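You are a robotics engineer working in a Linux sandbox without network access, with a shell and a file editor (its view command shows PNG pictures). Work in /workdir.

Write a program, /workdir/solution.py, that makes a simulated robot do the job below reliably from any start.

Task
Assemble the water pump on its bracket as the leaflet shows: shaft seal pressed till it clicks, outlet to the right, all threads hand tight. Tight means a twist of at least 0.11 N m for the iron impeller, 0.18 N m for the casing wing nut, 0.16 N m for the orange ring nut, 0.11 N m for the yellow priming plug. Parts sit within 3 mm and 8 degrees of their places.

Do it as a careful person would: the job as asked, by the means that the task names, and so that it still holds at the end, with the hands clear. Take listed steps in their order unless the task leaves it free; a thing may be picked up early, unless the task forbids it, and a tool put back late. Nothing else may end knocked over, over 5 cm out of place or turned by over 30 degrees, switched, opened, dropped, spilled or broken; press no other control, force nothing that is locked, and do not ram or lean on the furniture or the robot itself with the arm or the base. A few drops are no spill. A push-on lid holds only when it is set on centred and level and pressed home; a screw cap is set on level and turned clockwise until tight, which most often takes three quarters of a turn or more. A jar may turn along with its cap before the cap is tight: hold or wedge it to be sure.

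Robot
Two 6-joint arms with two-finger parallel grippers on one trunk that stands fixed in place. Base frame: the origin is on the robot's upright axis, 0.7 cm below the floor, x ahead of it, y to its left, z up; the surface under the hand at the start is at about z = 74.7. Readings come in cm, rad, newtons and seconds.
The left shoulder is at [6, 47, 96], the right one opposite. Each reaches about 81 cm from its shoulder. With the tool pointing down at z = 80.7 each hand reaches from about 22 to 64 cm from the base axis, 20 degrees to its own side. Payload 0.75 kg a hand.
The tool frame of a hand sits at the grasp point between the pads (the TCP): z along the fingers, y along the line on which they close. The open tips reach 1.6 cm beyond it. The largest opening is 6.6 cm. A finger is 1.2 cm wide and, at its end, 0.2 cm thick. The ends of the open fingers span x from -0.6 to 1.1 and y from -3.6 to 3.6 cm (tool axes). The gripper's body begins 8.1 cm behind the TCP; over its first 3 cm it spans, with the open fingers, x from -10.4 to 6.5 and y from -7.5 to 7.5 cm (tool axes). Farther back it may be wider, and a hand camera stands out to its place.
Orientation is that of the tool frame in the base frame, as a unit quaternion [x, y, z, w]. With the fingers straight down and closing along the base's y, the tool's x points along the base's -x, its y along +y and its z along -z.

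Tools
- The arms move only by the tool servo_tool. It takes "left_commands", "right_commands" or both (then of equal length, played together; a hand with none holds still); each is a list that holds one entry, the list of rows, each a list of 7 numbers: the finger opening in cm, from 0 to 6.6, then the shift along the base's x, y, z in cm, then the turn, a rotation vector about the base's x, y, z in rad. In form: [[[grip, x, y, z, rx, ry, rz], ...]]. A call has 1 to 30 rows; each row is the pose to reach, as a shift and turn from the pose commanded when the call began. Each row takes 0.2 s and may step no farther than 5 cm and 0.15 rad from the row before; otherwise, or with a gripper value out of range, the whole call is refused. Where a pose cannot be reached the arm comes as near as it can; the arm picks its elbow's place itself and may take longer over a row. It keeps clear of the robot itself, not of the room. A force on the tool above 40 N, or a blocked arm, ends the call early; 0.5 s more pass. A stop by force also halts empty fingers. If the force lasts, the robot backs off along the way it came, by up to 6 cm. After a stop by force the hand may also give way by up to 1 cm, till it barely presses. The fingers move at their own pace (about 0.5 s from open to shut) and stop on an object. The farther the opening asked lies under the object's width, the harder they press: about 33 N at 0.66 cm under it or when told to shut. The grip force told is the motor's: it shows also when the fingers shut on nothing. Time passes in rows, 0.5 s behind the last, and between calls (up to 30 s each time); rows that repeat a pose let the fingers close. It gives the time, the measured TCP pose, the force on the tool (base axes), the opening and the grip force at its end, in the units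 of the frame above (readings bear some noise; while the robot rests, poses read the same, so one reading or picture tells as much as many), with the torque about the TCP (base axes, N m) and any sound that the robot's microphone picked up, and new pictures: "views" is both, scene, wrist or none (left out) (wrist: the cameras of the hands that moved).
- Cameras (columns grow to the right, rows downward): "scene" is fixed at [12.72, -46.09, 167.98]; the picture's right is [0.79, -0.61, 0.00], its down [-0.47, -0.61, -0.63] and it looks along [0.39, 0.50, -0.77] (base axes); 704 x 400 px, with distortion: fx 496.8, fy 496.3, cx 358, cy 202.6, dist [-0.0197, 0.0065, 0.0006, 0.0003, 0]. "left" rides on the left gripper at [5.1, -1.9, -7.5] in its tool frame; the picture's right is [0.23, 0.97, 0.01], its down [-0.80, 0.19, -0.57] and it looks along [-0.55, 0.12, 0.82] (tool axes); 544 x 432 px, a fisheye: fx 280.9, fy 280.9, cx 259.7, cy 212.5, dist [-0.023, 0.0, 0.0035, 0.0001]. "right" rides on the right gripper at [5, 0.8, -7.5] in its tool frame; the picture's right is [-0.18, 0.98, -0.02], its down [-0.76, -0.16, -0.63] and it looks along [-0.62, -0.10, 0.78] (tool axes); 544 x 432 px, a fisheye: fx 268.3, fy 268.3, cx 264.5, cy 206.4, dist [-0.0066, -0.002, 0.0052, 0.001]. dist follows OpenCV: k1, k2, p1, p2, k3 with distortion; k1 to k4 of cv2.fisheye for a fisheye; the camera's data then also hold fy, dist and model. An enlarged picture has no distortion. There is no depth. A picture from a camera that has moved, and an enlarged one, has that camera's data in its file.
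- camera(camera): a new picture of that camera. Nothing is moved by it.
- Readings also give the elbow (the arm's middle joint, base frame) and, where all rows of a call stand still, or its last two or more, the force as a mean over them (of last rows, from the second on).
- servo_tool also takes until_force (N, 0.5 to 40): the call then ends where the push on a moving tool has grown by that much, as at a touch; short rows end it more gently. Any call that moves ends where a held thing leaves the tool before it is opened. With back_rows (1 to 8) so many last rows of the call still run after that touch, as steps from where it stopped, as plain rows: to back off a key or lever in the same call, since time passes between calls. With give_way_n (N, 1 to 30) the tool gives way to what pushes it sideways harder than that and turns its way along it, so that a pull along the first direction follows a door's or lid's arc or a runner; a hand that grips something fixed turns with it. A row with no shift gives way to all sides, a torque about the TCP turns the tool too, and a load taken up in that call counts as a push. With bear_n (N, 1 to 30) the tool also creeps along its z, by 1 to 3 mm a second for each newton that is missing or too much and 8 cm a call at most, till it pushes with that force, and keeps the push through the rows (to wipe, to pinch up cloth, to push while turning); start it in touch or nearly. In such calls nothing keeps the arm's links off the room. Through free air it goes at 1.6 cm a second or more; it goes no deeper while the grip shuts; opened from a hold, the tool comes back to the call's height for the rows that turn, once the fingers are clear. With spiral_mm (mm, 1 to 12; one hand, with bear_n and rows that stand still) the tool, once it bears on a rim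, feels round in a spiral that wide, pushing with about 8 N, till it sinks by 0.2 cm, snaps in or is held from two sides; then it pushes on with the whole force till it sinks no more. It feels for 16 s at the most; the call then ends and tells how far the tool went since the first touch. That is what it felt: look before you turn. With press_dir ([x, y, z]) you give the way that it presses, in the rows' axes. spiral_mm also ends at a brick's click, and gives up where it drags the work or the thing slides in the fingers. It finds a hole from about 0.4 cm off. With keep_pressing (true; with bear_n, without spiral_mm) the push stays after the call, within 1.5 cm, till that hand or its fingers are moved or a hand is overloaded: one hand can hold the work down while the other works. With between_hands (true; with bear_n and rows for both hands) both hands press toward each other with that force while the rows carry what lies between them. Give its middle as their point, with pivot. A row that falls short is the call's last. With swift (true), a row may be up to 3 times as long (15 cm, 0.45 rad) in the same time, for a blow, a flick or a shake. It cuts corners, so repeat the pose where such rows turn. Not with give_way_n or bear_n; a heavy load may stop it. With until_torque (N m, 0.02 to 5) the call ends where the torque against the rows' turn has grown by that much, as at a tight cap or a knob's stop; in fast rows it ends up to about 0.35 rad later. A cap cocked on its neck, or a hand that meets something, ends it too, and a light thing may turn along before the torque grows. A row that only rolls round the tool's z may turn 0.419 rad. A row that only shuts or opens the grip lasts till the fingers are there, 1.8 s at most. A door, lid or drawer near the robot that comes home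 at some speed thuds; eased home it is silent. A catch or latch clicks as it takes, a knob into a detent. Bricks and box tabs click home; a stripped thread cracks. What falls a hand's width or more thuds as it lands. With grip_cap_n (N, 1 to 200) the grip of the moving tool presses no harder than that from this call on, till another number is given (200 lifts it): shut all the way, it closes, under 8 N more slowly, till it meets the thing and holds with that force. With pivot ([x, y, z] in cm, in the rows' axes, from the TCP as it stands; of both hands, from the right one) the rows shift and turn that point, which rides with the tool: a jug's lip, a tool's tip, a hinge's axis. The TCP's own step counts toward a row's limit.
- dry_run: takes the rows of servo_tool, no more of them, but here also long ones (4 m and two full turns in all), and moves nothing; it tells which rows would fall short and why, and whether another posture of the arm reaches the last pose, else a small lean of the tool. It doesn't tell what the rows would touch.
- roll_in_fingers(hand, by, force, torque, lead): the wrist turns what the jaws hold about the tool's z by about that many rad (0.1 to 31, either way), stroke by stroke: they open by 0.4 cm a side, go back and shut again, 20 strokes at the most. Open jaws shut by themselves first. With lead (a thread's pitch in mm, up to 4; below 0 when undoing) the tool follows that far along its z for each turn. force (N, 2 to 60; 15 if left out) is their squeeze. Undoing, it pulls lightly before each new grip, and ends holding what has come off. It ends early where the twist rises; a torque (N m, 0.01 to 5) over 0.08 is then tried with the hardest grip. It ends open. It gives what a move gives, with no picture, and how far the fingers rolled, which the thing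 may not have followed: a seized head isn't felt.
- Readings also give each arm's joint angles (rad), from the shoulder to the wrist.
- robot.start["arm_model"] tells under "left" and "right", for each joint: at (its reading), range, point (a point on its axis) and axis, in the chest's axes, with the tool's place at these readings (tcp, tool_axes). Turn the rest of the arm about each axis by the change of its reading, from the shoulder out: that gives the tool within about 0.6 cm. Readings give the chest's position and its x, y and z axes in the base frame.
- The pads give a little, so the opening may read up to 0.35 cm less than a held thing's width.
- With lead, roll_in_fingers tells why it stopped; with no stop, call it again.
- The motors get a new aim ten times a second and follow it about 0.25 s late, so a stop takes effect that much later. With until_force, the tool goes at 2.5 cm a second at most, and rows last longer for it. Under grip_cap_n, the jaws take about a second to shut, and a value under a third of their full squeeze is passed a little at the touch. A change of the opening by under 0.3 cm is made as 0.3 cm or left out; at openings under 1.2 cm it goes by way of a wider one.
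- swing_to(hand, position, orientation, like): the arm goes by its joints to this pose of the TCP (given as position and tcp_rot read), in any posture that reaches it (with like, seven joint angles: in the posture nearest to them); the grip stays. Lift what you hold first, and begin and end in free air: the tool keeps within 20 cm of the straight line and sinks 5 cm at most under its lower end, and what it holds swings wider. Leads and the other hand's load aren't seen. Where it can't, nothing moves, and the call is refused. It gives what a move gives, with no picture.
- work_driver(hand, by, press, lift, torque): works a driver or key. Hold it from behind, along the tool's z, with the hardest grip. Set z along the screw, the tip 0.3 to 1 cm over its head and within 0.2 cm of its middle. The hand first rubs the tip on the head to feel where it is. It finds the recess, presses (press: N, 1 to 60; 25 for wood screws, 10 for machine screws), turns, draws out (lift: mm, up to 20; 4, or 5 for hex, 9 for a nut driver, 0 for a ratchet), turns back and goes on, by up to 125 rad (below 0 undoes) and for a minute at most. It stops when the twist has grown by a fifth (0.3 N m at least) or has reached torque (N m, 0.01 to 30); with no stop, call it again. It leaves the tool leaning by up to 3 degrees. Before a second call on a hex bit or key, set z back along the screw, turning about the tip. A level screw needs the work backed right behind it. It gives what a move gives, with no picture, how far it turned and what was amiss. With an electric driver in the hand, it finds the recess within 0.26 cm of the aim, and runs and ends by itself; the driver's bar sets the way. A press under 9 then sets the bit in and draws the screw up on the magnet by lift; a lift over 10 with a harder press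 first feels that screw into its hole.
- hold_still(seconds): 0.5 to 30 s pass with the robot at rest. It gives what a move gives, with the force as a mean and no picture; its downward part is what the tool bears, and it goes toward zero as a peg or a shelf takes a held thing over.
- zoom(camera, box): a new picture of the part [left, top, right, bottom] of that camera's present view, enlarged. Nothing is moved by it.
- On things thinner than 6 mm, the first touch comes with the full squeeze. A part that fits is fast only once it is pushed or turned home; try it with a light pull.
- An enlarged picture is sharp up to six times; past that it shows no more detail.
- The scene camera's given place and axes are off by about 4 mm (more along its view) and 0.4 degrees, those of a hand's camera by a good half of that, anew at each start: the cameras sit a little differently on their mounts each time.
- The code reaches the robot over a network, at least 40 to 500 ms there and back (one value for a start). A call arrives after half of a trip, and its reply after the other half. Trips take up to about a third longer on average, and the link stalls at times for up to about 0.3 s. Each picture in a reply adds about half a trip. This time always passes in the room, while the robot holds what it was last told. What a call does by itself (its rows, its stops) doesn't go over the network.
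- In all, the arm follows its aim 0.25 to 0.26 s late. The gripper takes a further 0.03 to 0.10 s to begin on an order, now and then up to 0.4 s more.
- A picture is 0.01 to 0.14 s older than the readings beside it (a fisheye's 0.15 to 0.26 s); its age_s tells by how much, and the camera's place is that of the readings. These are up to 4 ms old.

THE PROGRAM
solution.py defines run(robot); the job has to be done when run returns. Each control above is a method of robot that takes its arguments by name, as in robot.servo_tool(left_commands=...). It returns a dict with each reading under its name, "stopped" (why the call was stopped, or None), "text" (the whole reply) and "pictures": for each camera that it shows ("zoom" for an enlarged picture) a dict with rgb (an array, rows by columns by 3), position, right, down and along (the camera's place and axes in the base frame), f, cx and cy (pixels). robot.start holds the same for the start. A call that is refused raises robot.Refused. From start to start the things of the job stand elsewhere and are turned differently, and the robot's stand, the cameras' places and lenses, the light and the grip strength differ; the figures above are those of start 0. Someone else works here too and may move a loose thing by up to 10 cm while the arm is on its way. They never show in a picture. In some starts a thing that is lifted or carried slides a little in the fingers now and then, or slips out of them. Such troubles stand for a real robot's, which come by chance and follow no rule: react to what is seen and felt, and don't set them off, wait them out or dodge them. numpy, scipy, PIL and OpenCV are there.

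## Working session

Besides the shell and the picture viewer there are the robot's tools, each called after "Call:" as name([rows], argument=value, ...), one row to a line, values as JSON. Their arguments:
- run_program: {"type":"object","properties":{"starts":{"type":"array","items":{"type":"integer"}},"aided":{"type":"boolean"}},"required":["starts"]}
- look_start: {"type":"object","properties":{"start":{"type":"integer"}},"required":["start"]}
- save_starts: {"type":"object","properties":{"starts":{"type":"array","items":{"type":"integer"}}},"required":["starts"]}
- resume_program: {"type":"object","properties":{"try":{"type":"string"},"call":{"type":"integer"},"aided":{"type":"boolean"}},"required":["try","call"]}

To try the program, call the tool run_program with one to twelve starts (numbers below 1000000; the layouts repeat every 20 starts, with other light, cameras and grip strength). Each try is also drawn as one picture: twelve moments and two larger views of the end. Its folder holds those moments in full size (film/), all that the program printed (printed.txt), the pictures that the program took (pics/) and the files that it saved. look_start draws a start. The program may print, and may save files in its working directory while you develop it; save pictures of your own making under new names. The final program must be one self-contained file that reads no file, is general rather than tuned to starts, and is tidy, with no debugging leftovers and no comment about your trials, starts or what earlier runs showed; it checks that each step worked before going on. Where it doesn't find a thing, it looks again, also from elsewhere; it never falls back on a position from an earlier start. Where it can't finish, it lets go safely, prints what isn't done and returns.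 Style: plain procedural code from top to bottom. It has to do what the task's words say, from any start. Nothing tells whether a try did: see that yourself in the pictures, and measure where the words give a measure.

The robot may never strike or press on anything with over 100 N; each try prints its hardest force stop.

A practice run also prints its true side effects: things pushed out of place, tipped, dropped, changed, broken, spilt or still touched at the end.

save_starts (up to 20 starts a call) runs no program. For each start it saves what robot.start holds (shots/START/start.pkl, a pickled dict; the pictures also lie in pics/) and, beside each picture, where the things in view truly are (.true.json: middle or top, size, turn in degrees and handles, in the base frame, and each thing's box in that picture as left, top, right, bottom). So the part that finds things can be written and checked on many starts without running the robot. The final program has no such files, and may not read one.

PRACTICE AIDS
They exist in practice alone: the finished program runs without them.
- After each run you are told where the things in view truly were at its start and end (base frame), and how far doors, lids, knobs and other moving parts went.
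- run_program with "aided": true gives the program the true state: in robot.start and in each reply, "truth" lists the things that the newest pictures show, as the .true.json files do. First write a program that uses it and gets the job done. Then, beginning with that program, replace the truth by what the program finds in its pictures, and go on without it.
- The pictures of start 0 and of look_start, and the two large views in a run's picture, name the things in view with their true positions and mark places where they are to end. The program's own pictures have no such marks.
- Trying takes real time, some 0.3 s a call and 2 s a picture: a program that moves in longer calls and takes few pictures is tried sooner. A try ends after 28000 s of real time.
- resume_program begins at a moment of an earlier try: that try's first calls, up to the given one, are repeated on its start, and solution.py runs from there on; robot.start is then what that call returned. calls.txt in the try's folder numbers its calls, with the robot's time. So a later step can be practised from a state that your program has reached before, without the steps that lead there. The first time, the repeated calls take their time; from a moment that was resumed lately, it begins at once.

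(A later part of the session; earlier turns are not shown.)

Call:
run_program(starts=[3,6,8,11,13,15,16,17,18,19], aided=true)

```text
start 3: the program ran to its end; ended at 4149 s after 2388 calls; force stops 1, the hardest at 40 N; side effects: none; picture: runs/024_start3/film.png
truly, at the start (base frame, cm): brass shim middle [50.2, -34.7, 76.4], turned -83.0 degrees; cream diffuser middle [32.6, -11.2, 77.0], turned 100.0 degrees; red neck ring middle [49.2, 22.3, 74.9]; large casing gasket middle [59.1, -38.6, 76.5], turned -98.0 degrees; blue pump casing middle [61.3, -8.3, 77.9], turned -173.0 degrees; check valve middle [66.8, -52.6, 75.7], turned -120.0 degrees; grey hose tail middle [43.2, 3.7, 76.8], turned 143.0 degrees; green plug washer middle [43.5, -38.8, 75.7], turned -85.0 degrees; shaft seal middle [47.9, -52.1, 75.2], turned -72.0 degrees; iron impeller middle [40.5, 24.0, 75.9], turned 146.0 degrees; casing wing nut middle [40.7, -43.8, 76.3], turned -129.0 degrees; casing wing nut middle [37.2, -27.6, 75.3], turned -55.0 degrees; casing wing nut middle [47.0, -45.9, 76.3], turned -112.0 degrees; orange ring nut middle [56.6, 10.5, 75.6], turned -103.0 degrees; yellow priming plug middle [41.9, -55.3, 75.7], turned -121.0 degrees; yellow tee spanner middle [50.0, -58.6, 80.2], turned -2.0 degrees
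truly, at the end (base frame, cm): large casing gasket middle [51.5, -19.1, 77.9], turned -54.0 degrees; blue pump casing middle [51.5, -20.3, 81.3], turned -93.0 degrees; check valve middle [51.6, -19.2, 85.0], turned -96.0 degrees; grey hose tail middle [51.7, -19.2, 87.0], turned 109.0 degrees; green plug washer middle [51.3, -25.3, 82.4], turned -45.0 degrees; casing wing nut middle [56.3, -22.1, 83.0], turned -108.0 degrees; casing wing nut middle [51.7, -13.5, 83.0], turned -92.0 degrees; casing wing nut middle [47.0, -45.9, 76.3], turned -112.0 degrees; orange ring nut middle [56.6, 10.5, 75.6], turned -103.0 degrees; yellow priming plug middle [51.2, -25.3, 82.9], turned 50.0 degrees; rubber grommet middle [44.2, 39.3, 76.5], turned -126.0 degrees; yellow tee spanner middle [50.0, -58.6, 80.2], turned -2.0 degrees; rubber grommet middle [47.3, 47.5, 76.6], turned -92.0 degrees; rubber intake sleeve middle [40.4, -60.8, 76.0], turned -84.0 degrees; rubber grommet middle [52.2, 46.8, 76.5], turned -36.0 degrees; dowel sleeve middle [36.0, -67.1, 75.4], turned -59.0 degrees
skipped wing nut 3
skipped ring nut
The pump is assembled.
n.py", line 2038, in run
    experiment(robot)
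    ~~~~~~~~~~^^^^^^^
  File "solution.py", line 2098, in experiment
    _run(robot)
    ~~~~^^^^^^^
  File "solution.py", line 2003, in run
    assemble()
    ~~~~~~~~^^
  File "solution.py", line 1991, in assemble
    if left_over()[0] == "plug" and not ("plug" in BODY and on_guide("plug")):
       ~~~~~~~~~~~^^^
IndexError: list index out of range

real 7655 cpu 408 pics 489 mem 375

start 6: the program ran to its end; ended at 4923 s after 3455 calls; force stops 3, the hardest at 40 N; side effects: none; picture: runs/024_start6/film.png
truly, at the start (base frame, cm): brass shim middle [43.6, -25.9, 74.1], turned -117.0 degrees; cream diffuser middle [28.1, -22.1, 75.6], turned -128.0 degrees; red neck ring middle [52.9, 39.4, 73.3]; large casing gasket middle [58.1, -26.9, 75.0], turned -95.0 degrees; blue pump casing middle [61.9, 9.1, 76.4], turned -90.0 degrees; check valve middle [40.5, -13.3, 74.2], turned 159.0 degrees; grey hose tail middle [60.4, 23.3, 75.3], turned -160.0 degrees; green plug washer middle [47.8, -29.4, 74.5], turned -88.0 degrees; shaft seal middle [63.7, -49.2, 73.6], turned 136.0 degrees; iron impeller middle [66.9, 30.5, 74.4], turned 26.0 degrees; casing wing nut middle [48.2, 9.2, 73.8], turned 54.0 degrees; casing wing nut middle [53.0, -12.7, 74.4], turned 13.0 degrees; casing wing nut middle [36.9, -36.8, 73.8], turned 95.0 degrees; orange ring nut middle [28.9, -0.2, 74.1], turned -87.0 degrees; yellow priming plug middle [34.4, -30.7, 74.2], turned 132.0 degrees; yellow tee spanner middle [47.0, -46.0, 78.2], turned -4.0 degrees
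truly, at the end (base frame, cm): red neck ring middle [33.1, 13.1, 73.3]; large casing gasket middle [49.8, -6.6, 76.5], turned 1.0 degrees; blue pump casing middle [49.7, -7.8, 80.0], turned -95.0 degrees; check valve middle [49.9, -6.5, 83.9], turned -144.0 degrees; grey hose tail middle [49.9, -6.5, 86.0], turned -134.0 degrees; green plug washer middle [49.3, -12.9, 81.1], turned -62.0 degrees; casing wing nut middle [50.2, -0.7, 81.8], turned -56.0 degrees; casing wing nut middle [53.0, -12.7, 74.4], turned 13.0 degrees; casing wing nut middle [54.7, -9.8, 81.8], turned 171.0 degrees; orange ring nut middle [49.8, -6.5, 83.5], turned -82.0 degrees; yellow priming plug middle [49.3, -12.9, 81.7], turned 50.0 degrees; yellow tee spanner middle [47.0, -46.0, 78.2], turned -4.0 degrees; rubber intake sleeve middle [38.5, -50.0, 74.4], turned -119.0 degrees; dowel sleeve middle [34.3, -57.8, 73.9], turned -65.0 degrees; rubber grommet middle [44.8, 56.9, 74.8], turned -58.0 degrees; dowel sleeve middle [38.6, -61.2, 73.9], turned -142.0 degrees
skipped neck ring
skipped wing nut 3
The pump is assembled.
real 11616 cpu 447 pics 563 mem 385

start 8: the program ran to its end; ended at 3914 s after 2533 calls; force stops 2, the hardest at 40 N; side effects: none; picture: runs/024_start8/film.png
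truly, at the start (base frame, cm): brass shim middle [43.8, -16.6, 75.4], turned -111.0 degrees; cream diffuser middle [50.5, 16.1, 76.9], turned 54.0 degrees; red neck ring middle [66.6, 30.6, 74.6]; large casing gasket middle [60.1, -20.3, 76.3], turned -97.0 degrees; blue pump casing middle [65.3, 14.5, 77.7], turned -95.0 degrees; check valve middle [43.0, -22.3, 76.4], turned 57.0 degrees; grey hose tail middle [56.1, 39.9, 76.6], turned 9.0 degrees; green plug washer middle [49.3, -19.4, 76.2], turned -104.0 degrees; shaft seal middle [72.7, -25.9, 74.9], turned -62.0 degrees; iron impeller middle [38.9, 27.6, 75.6], turned 34.0 degrees; casing wing nut middle [61.3, -6.3, 75.1], turned 179.0 degrees; casing wing nut middle [40.6, -0.5, 75.1], turned 9.0 degrees; casing wing nut middle [29.4, -3.6, 75.1], turned 46.0 degrees; orange ring nut middle [33.1, 15.8, 75.4], turned 145.0 degrees; yellow priming plug middle [41.1, -9.7, 75.4], turned -27.0 degrees; yellow tee spanner middle [48.1, -39.8, 79.7], turned -6.0 degrees
truly, at the end (base frame, cm): cream diffuser middle [52.4, -0.6, 80.2], turned 4.0 degrees; red neck ring middle [52.4, -0.6, 81.2]; large casing gasket middle [52.4, -0.5, 77.8], turned -130.0 degrees; blue pump casing middle [52.2, -1.9, 81.3], turned -96.0 degrees; check valve middle [52.4, -0.7, 85.2], turned 4.0 degrees; grey hose tail middle [52.4, -0.7, 87.2], turned 20.0 degrees; green plug washer middle [51.7, -7.0, 82.4], turned -96.0 degrees; casing wing nut middle [47.1, -2.9, 83.1], turned 23.0 degrees; casing wing nut middle [53.0, 5.2, 83.1], turned -161.0 degrees; casing wing nut middle [57.1, -4.0, 83.1], turned -37.0 degrees; orange ring nut middle [52.4, -0.6, 84.8], turned 134.0 degrees; yellow priming plug middle [51.7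, -7.0, 83.0], turned 99.0 degrees; rubber intake sleeve middle [33.5, -44.6, 75.6], turned -40.0 degrees; dowel sleeve middle [37.2, -48.0, 75.2], turned -88.0 degrees; yellow tee spanner middle [48.1, -39.8, 79.7], turned -6.0 degrees; dowel sleeve middle [34.5, -59.2, 75.2], turned -66.0 degrees
The pump is assembled.
real 9071 cpu 233 pics 387 mem 403

start 11: the program ran to its end; ended at 4960 s after 3638 calls; force stops 0; side effects: none; picture: runs/024_start11/film.png
truly, at the start (base frame, cm): brass shim middle [47.6, -8.9, 76.4], turned -95.0 degrees; cream diffuser middle [30.1, 5.3, 77.1], turned 118.0 degrees; red neck ring middle [47.7, 52.4, 74.9]; large casing gasket middle [56.4, -11.7, 76.5], turned -90.0 degrees; blue pump casing middle [57.1, 24.0, 78.0], turned -121.0 degrees; check valve middle [70.2, 40.3, 75.7], turned 137.0 degrees; grey hose tail middle [32.2, 29.7, 76.8], turned 177.0 degrees; green plug washer middle [41.9, -9.6, 75.7], turned -96.0 degrees; shaft seal middle [57.5, -22.0, 76.1], turned 106.0 degrees; iron impeller middle [54.0, 2.9, 76.9], turned -71.0 degrees; casing wing nut middle [39.8, 24.5, 75.4], turned -51.0 degrees; casing wing nut middle [43.5, -17.4, 76.3], turned -1.0 degrees; casing wing nut middle [29.9, -20.2, 75.4], turned 124.0 degrees; orange ring nut middle [29.7, 39.7, 75.7], turned -125.0 degrees; yellow priming plug middle [54.7, 10.4, 76.3], turned -179.0 degrees; yellow tee spanner middle [48.7, -31.9, 79.8], turned 1.0 degrees
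truly, at the end (base frame, cm): cream diffuser middle [48.1, 7.6, 80.5], turned 149.0 degrees; red neck ring middle [29.9, 1.2, 74.9]; large casing gasket middle [48.0, 7.7, 78.1], turned -122.0 degrees; blue pump casing middle [47.0, 8.3, 81.7], turned 151.0 degrees; check valve middle [70.2, 40.3, 75.7], turned 137.0 degrees; grey hose tail middle [32.2, 29.7, 76.8], turned 177.0 degrees; green plug washer middle [41.9, -9.6, 75.7], turned -96.0 degrees; iron impeller middle [48.1, 7.6, 80.7], turned 22.0 degrees; casing wing nut middle [48.0, 13.5, 83.4], turned 146.0 degrees; casing wing nut middle [30.5, -7.7, 75.4], turned 120.0 degrees; casing wing nut middle [53.2, 4.7, 84.1], turned 129.0 degrees; orange ring nut middle [29.7, 39.7, 75.7], turned -125.0 degrees; yellow priming plug middle [30.2, 13.3, 75.7], turned 90.0 degrees; dowel sleeve middle [33.8, -46.5, 75.3], turned -61.0 degrees; dowel sleeve middle [35.5, -53.7, 75.3], turned -46.0 degrees; rubber intake sleeve middle [34.8, -34.4, 75.8], turned -130.0 degrees
skipped neck ring
skipped wing nut 2
Not mounted: wing nut 3, washer, plug, valve, hose tail, ring nut
real 10377 cpu 394 pics 538 mem 376

start 13: the program ran to its end; ended at 3618 s after 3115 calls; force stops 25, the hardest at 40 N; side effects: none; picture: runs/024_start13/film.png
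truly, at the start (base frame, cm): brass shim middle [48.3, -25.8, 74.3], turned -87.0 degrees; cream diffuser middle [42.6, 19.3, 75.7], turned -59.0 degrees; red neck ring middle [50.0, 1.4, 73.5]; large casing gasket middle [62.4, -30.1, 75.1], turned -90.0 degrees; blue pump casing middle [66.6, 3.0, 76.6], turned -109.0 degrees; check valve middle [40.7, -45.9, 74.3], turned -66.0 degrees; grey hose tail middle [49.4, 26.2, 75.4], turned -143.0 degrees; green plug washer middle [47.9, -30.1, 74.3], turned -104.0 degrees; shaft seal middle [70.3, -45.4, 73.8], turned 125.0 degrees; iron impeller middle [40.8, 5.5, 74.5], turned 19.0 degrees; casing wing nut middle [47.1, -37.4, 74.9], turned 25.0 degrees; casing wing nut middle [31.9, -20.8, 74.0], turned -28.0 degrees; casing wing nut middle [39.5, -28.5, 74.0], turned -133.0 degrees; orange ring nut middle [75.6, 30.8, 74.3], turned -170.0 degrees; yellow priming plug middle [42.7, -19.4, 74.3], turned -158.0 degrees
truly, at the end (base frame, cm): cream diffuser middle [34.1, -0.3, 75.7], turned -122.0 degrees; red neck ring middle [55.4, -10.2, 79.3]; large casing gasket middle [54.5, -9.4, 76.5], turned 29.0 degrees; blue pump casing middle [55.2, -11.3, 80.8], turned -96.0 degrees; check valve middle [40.7, -45.9, 74.3], turned -66.0 degrees; grey hose tail middle [49.4, 26.2, 75.4], turned -143.0 degrees; green plug washer middle [47.9, -30.1, 74.3], turned -104.0 degrees; iron impeller middle [55.4, -10.1, 79.2], turned -179.0 degrees; casing wing nut middle [47.1, -37.4, 74.9], turned 25.0 degrees; casing wing nut middle [31.9, -20.8, 74.0], turned -28.0 degrees; casing wing nut middle [39.5, -28.5, 74.0], turned -133.0 degrees; orange ring nut middle [75.6, 30.8, 74.3], turned -170.0 degrees; yellow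 priming plug middle [42.7, -19.4, 74.3], turned -158.0 degrees; rubber intake sleeve middle [38.5, -55.2, 74.5], turned -77.0 degrees; yellow tee spanner middle [51.6, -49.4, 78.7], turned -6.0 degrees; dowel sleeve middle [34.8, -60.0, 74.0], turned -144.0 degrees
skipped gasket
skipped diffuser
Not mounted: casing, wing nut 1, wing nut 2, wing nut 3, washer, plug, valve, hose tail, ring nut
real 6554 cpu 252 pics 475 mem 330

start 15: the program ran to its end; ended at 5030 s after 3065 calls; force stops 3, the hardest at 40 N; side effects: none; picture: runs/024_start15/film.png
truly, at the start (base frame, cm): brass shim middle [52.0, -13.5, 76.4], turned -104.0 degrees; cream diffuser middle [42.4, 19.2, 77.0], turned -127.0 degrees; red neck ring middle [53.9, 48.5, 74.9]; large casing gasket middle [62.0, -15.8, 76.5], turned -99.0 degrees; blue pump casing middle [62.4, 22.1, 77.9], turned -6.0 degrees; check valve middle [48.0, -3.3, 76.0], turned 28.0 degrees; grey hose tail middle [75.3, 34.4, 76.8], turned 178.0 degrees; green plug washer middle [45.5, -17.1, 75.7], turned -95.0 degrees; shaft seal middle [55.9, -29.2, 75.2], turned -84.0 degrees; iron impeller middle [49.2, 31.6, 75.9], turned -58.0 degrees; casing wing nut middle [29.7, -10.9, 75.4], turned -80.0 degrees; casing wing nut middle [34.6, -10.7, 75.4], turned 25.0 degrees; casing wing nut middle [30.8, -17.7, 75.4], turned -171.0 degrees; orange ring nut middle [37.5, 3.3, 75.6], turned -61.0 degrees; yellow priming plug middle [47.6, -12.8, 76.6], turned 90.0 degrees; yellow tee spanner middle [50.5, -35.0, 80.3], turned -6.0 degrees
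truly, at the end (base frame, cm): cream diffuser middle [32.6, 13.9, 77.0], turned -180.0 degrees; red neck ring middle [32.8, 14.0, 78.1]; large casing gasket middle [54.5, 4.3, 77.9], turned -44.0 degrees; blue pump casing middle [54.4, 3.1, 81.3], turned -96.0 degrees; check valve middle [48.0, -3.3, 76.0], turned 28.0 degrees; grey hose tail middle [75.3, 34.4, 76.8], turned 178.0 degrees; green plug washer middle [53.9, -1.8, 82.4], turned -2.0 degrees; iron impeller middle [54.5, 4.3, 80.4], turned 3.0 degrees; casing wing nut middle [49.3, 2.0, 83.0], turned 140.0 degrees; casing wing nut middle [59.0, 1.1, 83.0], turned -144.0 degrees; casing wing nut middle [55.0, 9.9, 83.0], turned 84.0 degrees; orange ring nut middle [37.5, 3.3, 75.6], turned -61.0 degrees; yellow priming plug middle [53.9, -1.9, 83.0], turned -58.0 degrees; dowel sleeve middle [38.1, -42.8, 75.5], turned -106.0 degrees; rubber intake sleeve middle [39.4, -38.1, 75.9], turned -49.0 degrees; dowel sleeve middle [39.4, -57.0, 75.5], turned -123.0 degrees
skipped neck ring
Not mounted: valve, hose tail, ring nut
real 10397 cpu 261 pics 506 mem 382

start 16: the program ran to its end; ended at 2916 s after 2279 calls; force stops 17, the hardest at 40 N; side effects: none; picture: runs/024_start16/film.png
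truly, at the start (base frame, cm): brass shim middle [52.7, -26.4, 76.8], turned -93.0 degrees; cream diffuser middle [37.9, -3.6, 77.4], turned -18.0 degrees; red neck ring middle [52.8, 30.8, 75.2]; large casing gasket middle [61.0, -30.1, 76.9], turned -88.0 degrees; blue pump casing middle [58.7, 5.1, 78.3], turned -166.0 degrees; check valve middle [57.7, -17.3, 76.6], turned -180.0 degrees; grey hose tail middle [32.0, 7.1, 77.2], turned -11.0 degrees; green plug washer middle [51.1, -35.1, 76.0], turned -101.0 degrees; shaft seal middle [47.0, -30.1, 76.5], turned 95.0 degrees; iron impeller middle [41.5, 31.5, 76.2], turned -96.0 degrees; casing wing nut middle [77.8, -31.9, 75.7], turned 179.0 degrees; casing wing nut middle [49.5, -45.7, 75.7], turned -154.0 degrees; casing wing nut middle [27.3, -36.7, 75.7], turned -65.0 degrees; orange ring nut middle [66.3, 22.8, 76.0], turned -130.0 degrees; yellow priming plug middle [48.9, -21.1, 76.1], turned 78.0 degrees; yellow tee spanner middle [54.1, -50.2, 80.6], turned 1.0 degrees
truly, at the end (base frame, cm): cream diffuser middle [53.4, -10.7, 80.7], turned -27.0 degrees; red neck ring middle [53.4, -10.6, 81.7]; large casing gasket middle [53.3, -10.6, 78.4], turned 5.0 degrees; blue pump casing middle [40.6, 11.7, 78.3], turned -121.0 degrees; check valve middle [38.1, -1.5, 76.1], turned 151.0 degrees; grey hose tail middle [32.0, 7.1, 77.2], turned -11.0 degrees; green plug washer middle [51.1, -35.1, 76.0], turned -101.0 degrees; iron impeller middle [53.3, -10.7, 80.9], turned 40.0 degrees; casing wing nut middle [77.8, -31.9, 75.7], turned 179.0 degrees; casing wing nut middle [49.5, -45.7, 75.7], turned -154.0 degrees; casing wing nut middle [27.3, -36.7, 75.7], turned -65.0 degrees; orange ring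 nut middle [66.3, 22.8, 76.0], turned -130.0 degrees; yellow priming plug middle [48.9, -21.1, 76.1], turned 78.0 degrees; rubber grommet middle [43.5, 50.3, 76.6], turned -75.0 degrees; rubber grommet middle [44.4, 47.0, 76.6], turned -80.0 degrees; rubber grommet middle [43.5, 55.3, 76.6], turned -91.0 degrees
Not mounted: casing, wing nut 1, wing nut 2, wing nut 3, washer, plug, valve, hose tail, ring nut
real 5920 cpu 231 pics 372 mem 326

start 17: the program ran to its end; ended at 4813 s after 2832 calls; force stops 3, the hardest at 49 N; side effects: none; picture: runs/024_start17/film.png
truly, at the start (base frame, cm): brass shim middle [46.1, -17.5, 75.6], turned -93.0 degrees; cream diffuser middle [32.9, 5.2, 77.0], turned 131.0 degrees; red neck ring middle [43.0, 42.8, 74.9]; large casing gasket middle [59.4, -23.1, 76.5], turned -96.0 degrees; blue pump casing middle [61.7, 20.6, 77.9], turned 21.0 degrees; check valve middle [60.9, -40.8, 75.7], turned -3.0 degrees; grey hose tail middle [73.1, 31.3, 76.7], turned -5.0 degrees; green plug washer middle [43.6, -21.7, 75.6], turned -95.0 degrees; shaft seal middle [71.9, -40.2, 75.2], turned -166.0 degrees; iron impeller middle [58.3, 36.9, 75.9], turned 167.0 degrees; casing wing nut middle [65.0, -8.5, 75.3], turned -16.0 degrees; casing wing nut middle [36.8, -4.5, 75.3], turned 128.0 degrees; casing wing nut middle [41.1, -7.1, 75.3], turned 70.0 degrees; orange ring nut middle [47.5, 22.0, 75.6], turned 177.0 degrees; yellow priming plug middle [63.0, 0.7, 75.7], turned -115.0 degrees
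truly, at the end (base frame, cm): large casing gasket middle [52.4, -2.8, 77.9], turned -135.0 degrees; blue pump casing middle [52.2, -4.0, 81.3], turned -97.0 degrees; check valve middle [60.9, -40.8, 75.7], turned -3.0 degrees; grey hose tail middle [73.1, 31.3, 76.7], turned -5.0 degrees; green plug washer middle [51.9, -8.8, 82.4], turned -61.0 degrees; casing wing nut middle [47.3, -5.0, 83.0], turned -11.0 degrees; casing wing nut middle [53.1, 2.9, 83.0], turned -11.0 degrees; orange ring nut middle [47.5, 22.0, 75.6], turned 177.0 degrees; yellow priming plug middle [63.0, 0.7, 75.7], turned -115.0 degrees; yellow tee spanner middle [48.0, -42.0, 79.9], turned -6.0 degrees; dowel sleeve middle [37.2, -50.5, 75.4], turned -100.0 degrees; dowel sleeve middle [35.5, -54.5, 75.4], turned -132.0 degrees; rubber intake sleeve middle [41.4, -46.0, 75.9], turned -134.0 degrees; finned cylinder head middle [45.6, -55.8, 75.8], turned -51.0 degrees; black cylinder barrel middle [55.5, -50.7, 78.1], turned -58.0 degrees; rubber grommet middle [55.7, 55.1, 76.3], turned -143.0 degrees
Not mounted: plug, valve, hose tail, ring nut
real 11604 cpu 397 pics 498 mem 350

start 18: the program ran to its end; ended at 4364 s after 2487 calls; force stops 1, the hardest at 42 N; side effects: none; picture: runs/024_start18/film.png
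truly, at the start (base frame, cm): brass shim middle [41.1, -22.7, 74.6], turned -121.0 degrees; cream diffuser middle [64.3, 6.4, 76.1], turned 162.0 degrees; red neck ring middle [60.9, -12.6, 73.9]; large casing gasket middle [55.3, -29.2, 75.5], turned -105.0 degrees; blue pump casing middle [51.5, 5.2, 77.0], turned -110.0 degrees; check valve middle [61.5, -48.8, 74.7], turned 129.0 degrees; grey hose tail middle [67.3, 25.9, 75.8], turned -172.0 degrees; green plug washer middle [44.7, -32.7, 74.7], turned -104.0 degrees; shaft seal middle [38.8, -37.5, 74.7], turned 64.0 degrees; iron impeller middle [38.6, 6.1, 74.9], turned -34.0 degrees; casing wing nut middle [35.7, -26.2, 75.3], turned 21.0 degrees; casing wing nut middle [34.8, -4.3, 74.4], turned 64.0 degrees; casing wing nut middle [33.7, -12.0, 74.4], turned 25.0 degrees; orange ring nut middle [43.1, 25.3, 74.6], turned 66.0 degrees; yellow priming plug middle [40.0, -8.5, 74.7], turned 128.0 degrees; yellow tee spanner middle [40.9, -47.0, 78.7], turned -13.0 degrees
truly, at the end (base frame, cm): large casing gasket middle [49.9, -8.5, 77.0], turned -85.0 degrees; blue pump casing middle [49.5, -9.7, 80.5], turned -103.0 degrees; grey hose tail middle [49.9, -8.5, 86.4], turned -150.0 degrees; green plug washer middle [48.3, -14.7, 81.6], turned -88.0 degrees; casing wing nut middle [44.3, -10.2, 82.2], turned -167.0 degrees; casing wing nut middle [54.1, -12.4, 82.3], turned 171.0 degrees; casing wing nut middle [51.2, -2.9, 82.2], turned -136.0 degrees; orange ring nut middle [49.8, -8.5, 83.9], turned 110.0 degrees; yellow priming plug middle [48.4, -14.7, 82.1], turned 117.0 degrees; yellow tee spanner middle [40.9, -47.0, 78.7], turned -13.0 degrees; rubber intake sleeve middle [34.4, -45.5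, 75.0], turned -99.0 degrees; dowel sleeve middle [26.3, -52.8, 74.4], turned -65.0 degrees; dowel sleeve middle [25.9, -59.4, 74.4], turned -102.0 degrees; finned cylinder head middle [36.4, -59.7, 74.8], turned -52.0 degrees; black cylinder barrel middle [47.7, -63.0, 76.7], turned -51.0 degrees; rubber grommet middle [54.7, 50.3, 75.4], turned -83.0 degrees
The pump is assembled.
real 10541 cpu 258 pics 409 mem 419

start 19: the program ran to its end; ended at 3812 s after 2305 calls; force stops 1, the hardest at 40 N; side effects: none; picture: runs/024_start19/film.png
truly, at the start (base frame, cm): brass shim middle [40.3, -27.0, 74.3], turned -111.0 degrees; cream diffuser middle [59.8, -15.5, 75.8], turned 176.0 degrees; red neck ring middle [41.8, 27.8, 73.6]; large casing gasket middle [54.4, -31.2, 75.2], turned -94.0 degrees; blue pump casing middle [59.1, 5.4, 76.7], turned -112.0 degrees; check valve middle [33.8, -46.7, 74.4], turned 91.0 degrees; grey hose tail middle [49.4, 27.5, 75.5], turned -20.0 degrees; green plug washer middle [39.6, -33.6, 74.4], turned -90.0 degrees; shaft seal middle [75.1, -41.1, 73.9], turned 50.0 degrees; iron impeller middle [63.5, 19.3, 74.6], turned 129.0 degrees; casing wing nut middle [45.0, -19.8, 73.8], turned 163.0 degrees; casing wing nut middle [24.4, -20.4, 74.1], turned -161.0 degrees; casing wing nut middle [40.6, -11.5, 74.3], turned -167.0 degrees; orange ring nut middle [37.7, 7.0, 74.3], turned -155.0 degrees; yellow priming plug middle [55.4, -46.4, 74.4], turned 171.0 degrees
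truly, at the end (base frame, cm): large casing gasket middle [48.7, -11.0, 76.7], turned -132.0 degrees; blue pump casing middle [48.6, -12.4, 80.2], turned -97.0 degrees; check valve middle [48.8, -11.2, 84.0], turned -141.0 degrees; grey hose tail middle [48.7, -11.2, 86.1], turned -117.0 degrees; green plug washer middle [48.0, -17.5, 81.3], turned -62.0 degrees; casing wing nut middle [43.4, -13.3, 82.0], turned 103.0 degrees; casing wing nut middle [49.5, -5.3, 82.0], turned 99.0 degrees; casing wing nut middle [53.4, -14.6, 82.0], turned 50.0 degrees; orange ring nut middle [48.8, -11.1, 83.6], turned -112.0 degrees; yellow priming plug middle [48.0, -17.4, 81.9], turned 86.0 degrees; yellow tee spanner middle [43.8, -50.2, 78.7], turned -7.0 degrees; rubber intake sleeve middle [29.1, -58.0, 74.6], turned -127.0 degrees; dowel sleeve middle [29.4, -63.3, 74.1], turned -85.0 degrees; rubber grommet middle [48.0, 57.1, 75.0], turned -118.0 degrees; rubber grommet middle [51.5, 47.5, 75.0], turned -68.0 degrees; rubber grommet middle [53.3, 52.4, 75.0], turned -89.0 degrees
The pump is assembled.
real 8036 cpu 312 pics 389 mem 377
```

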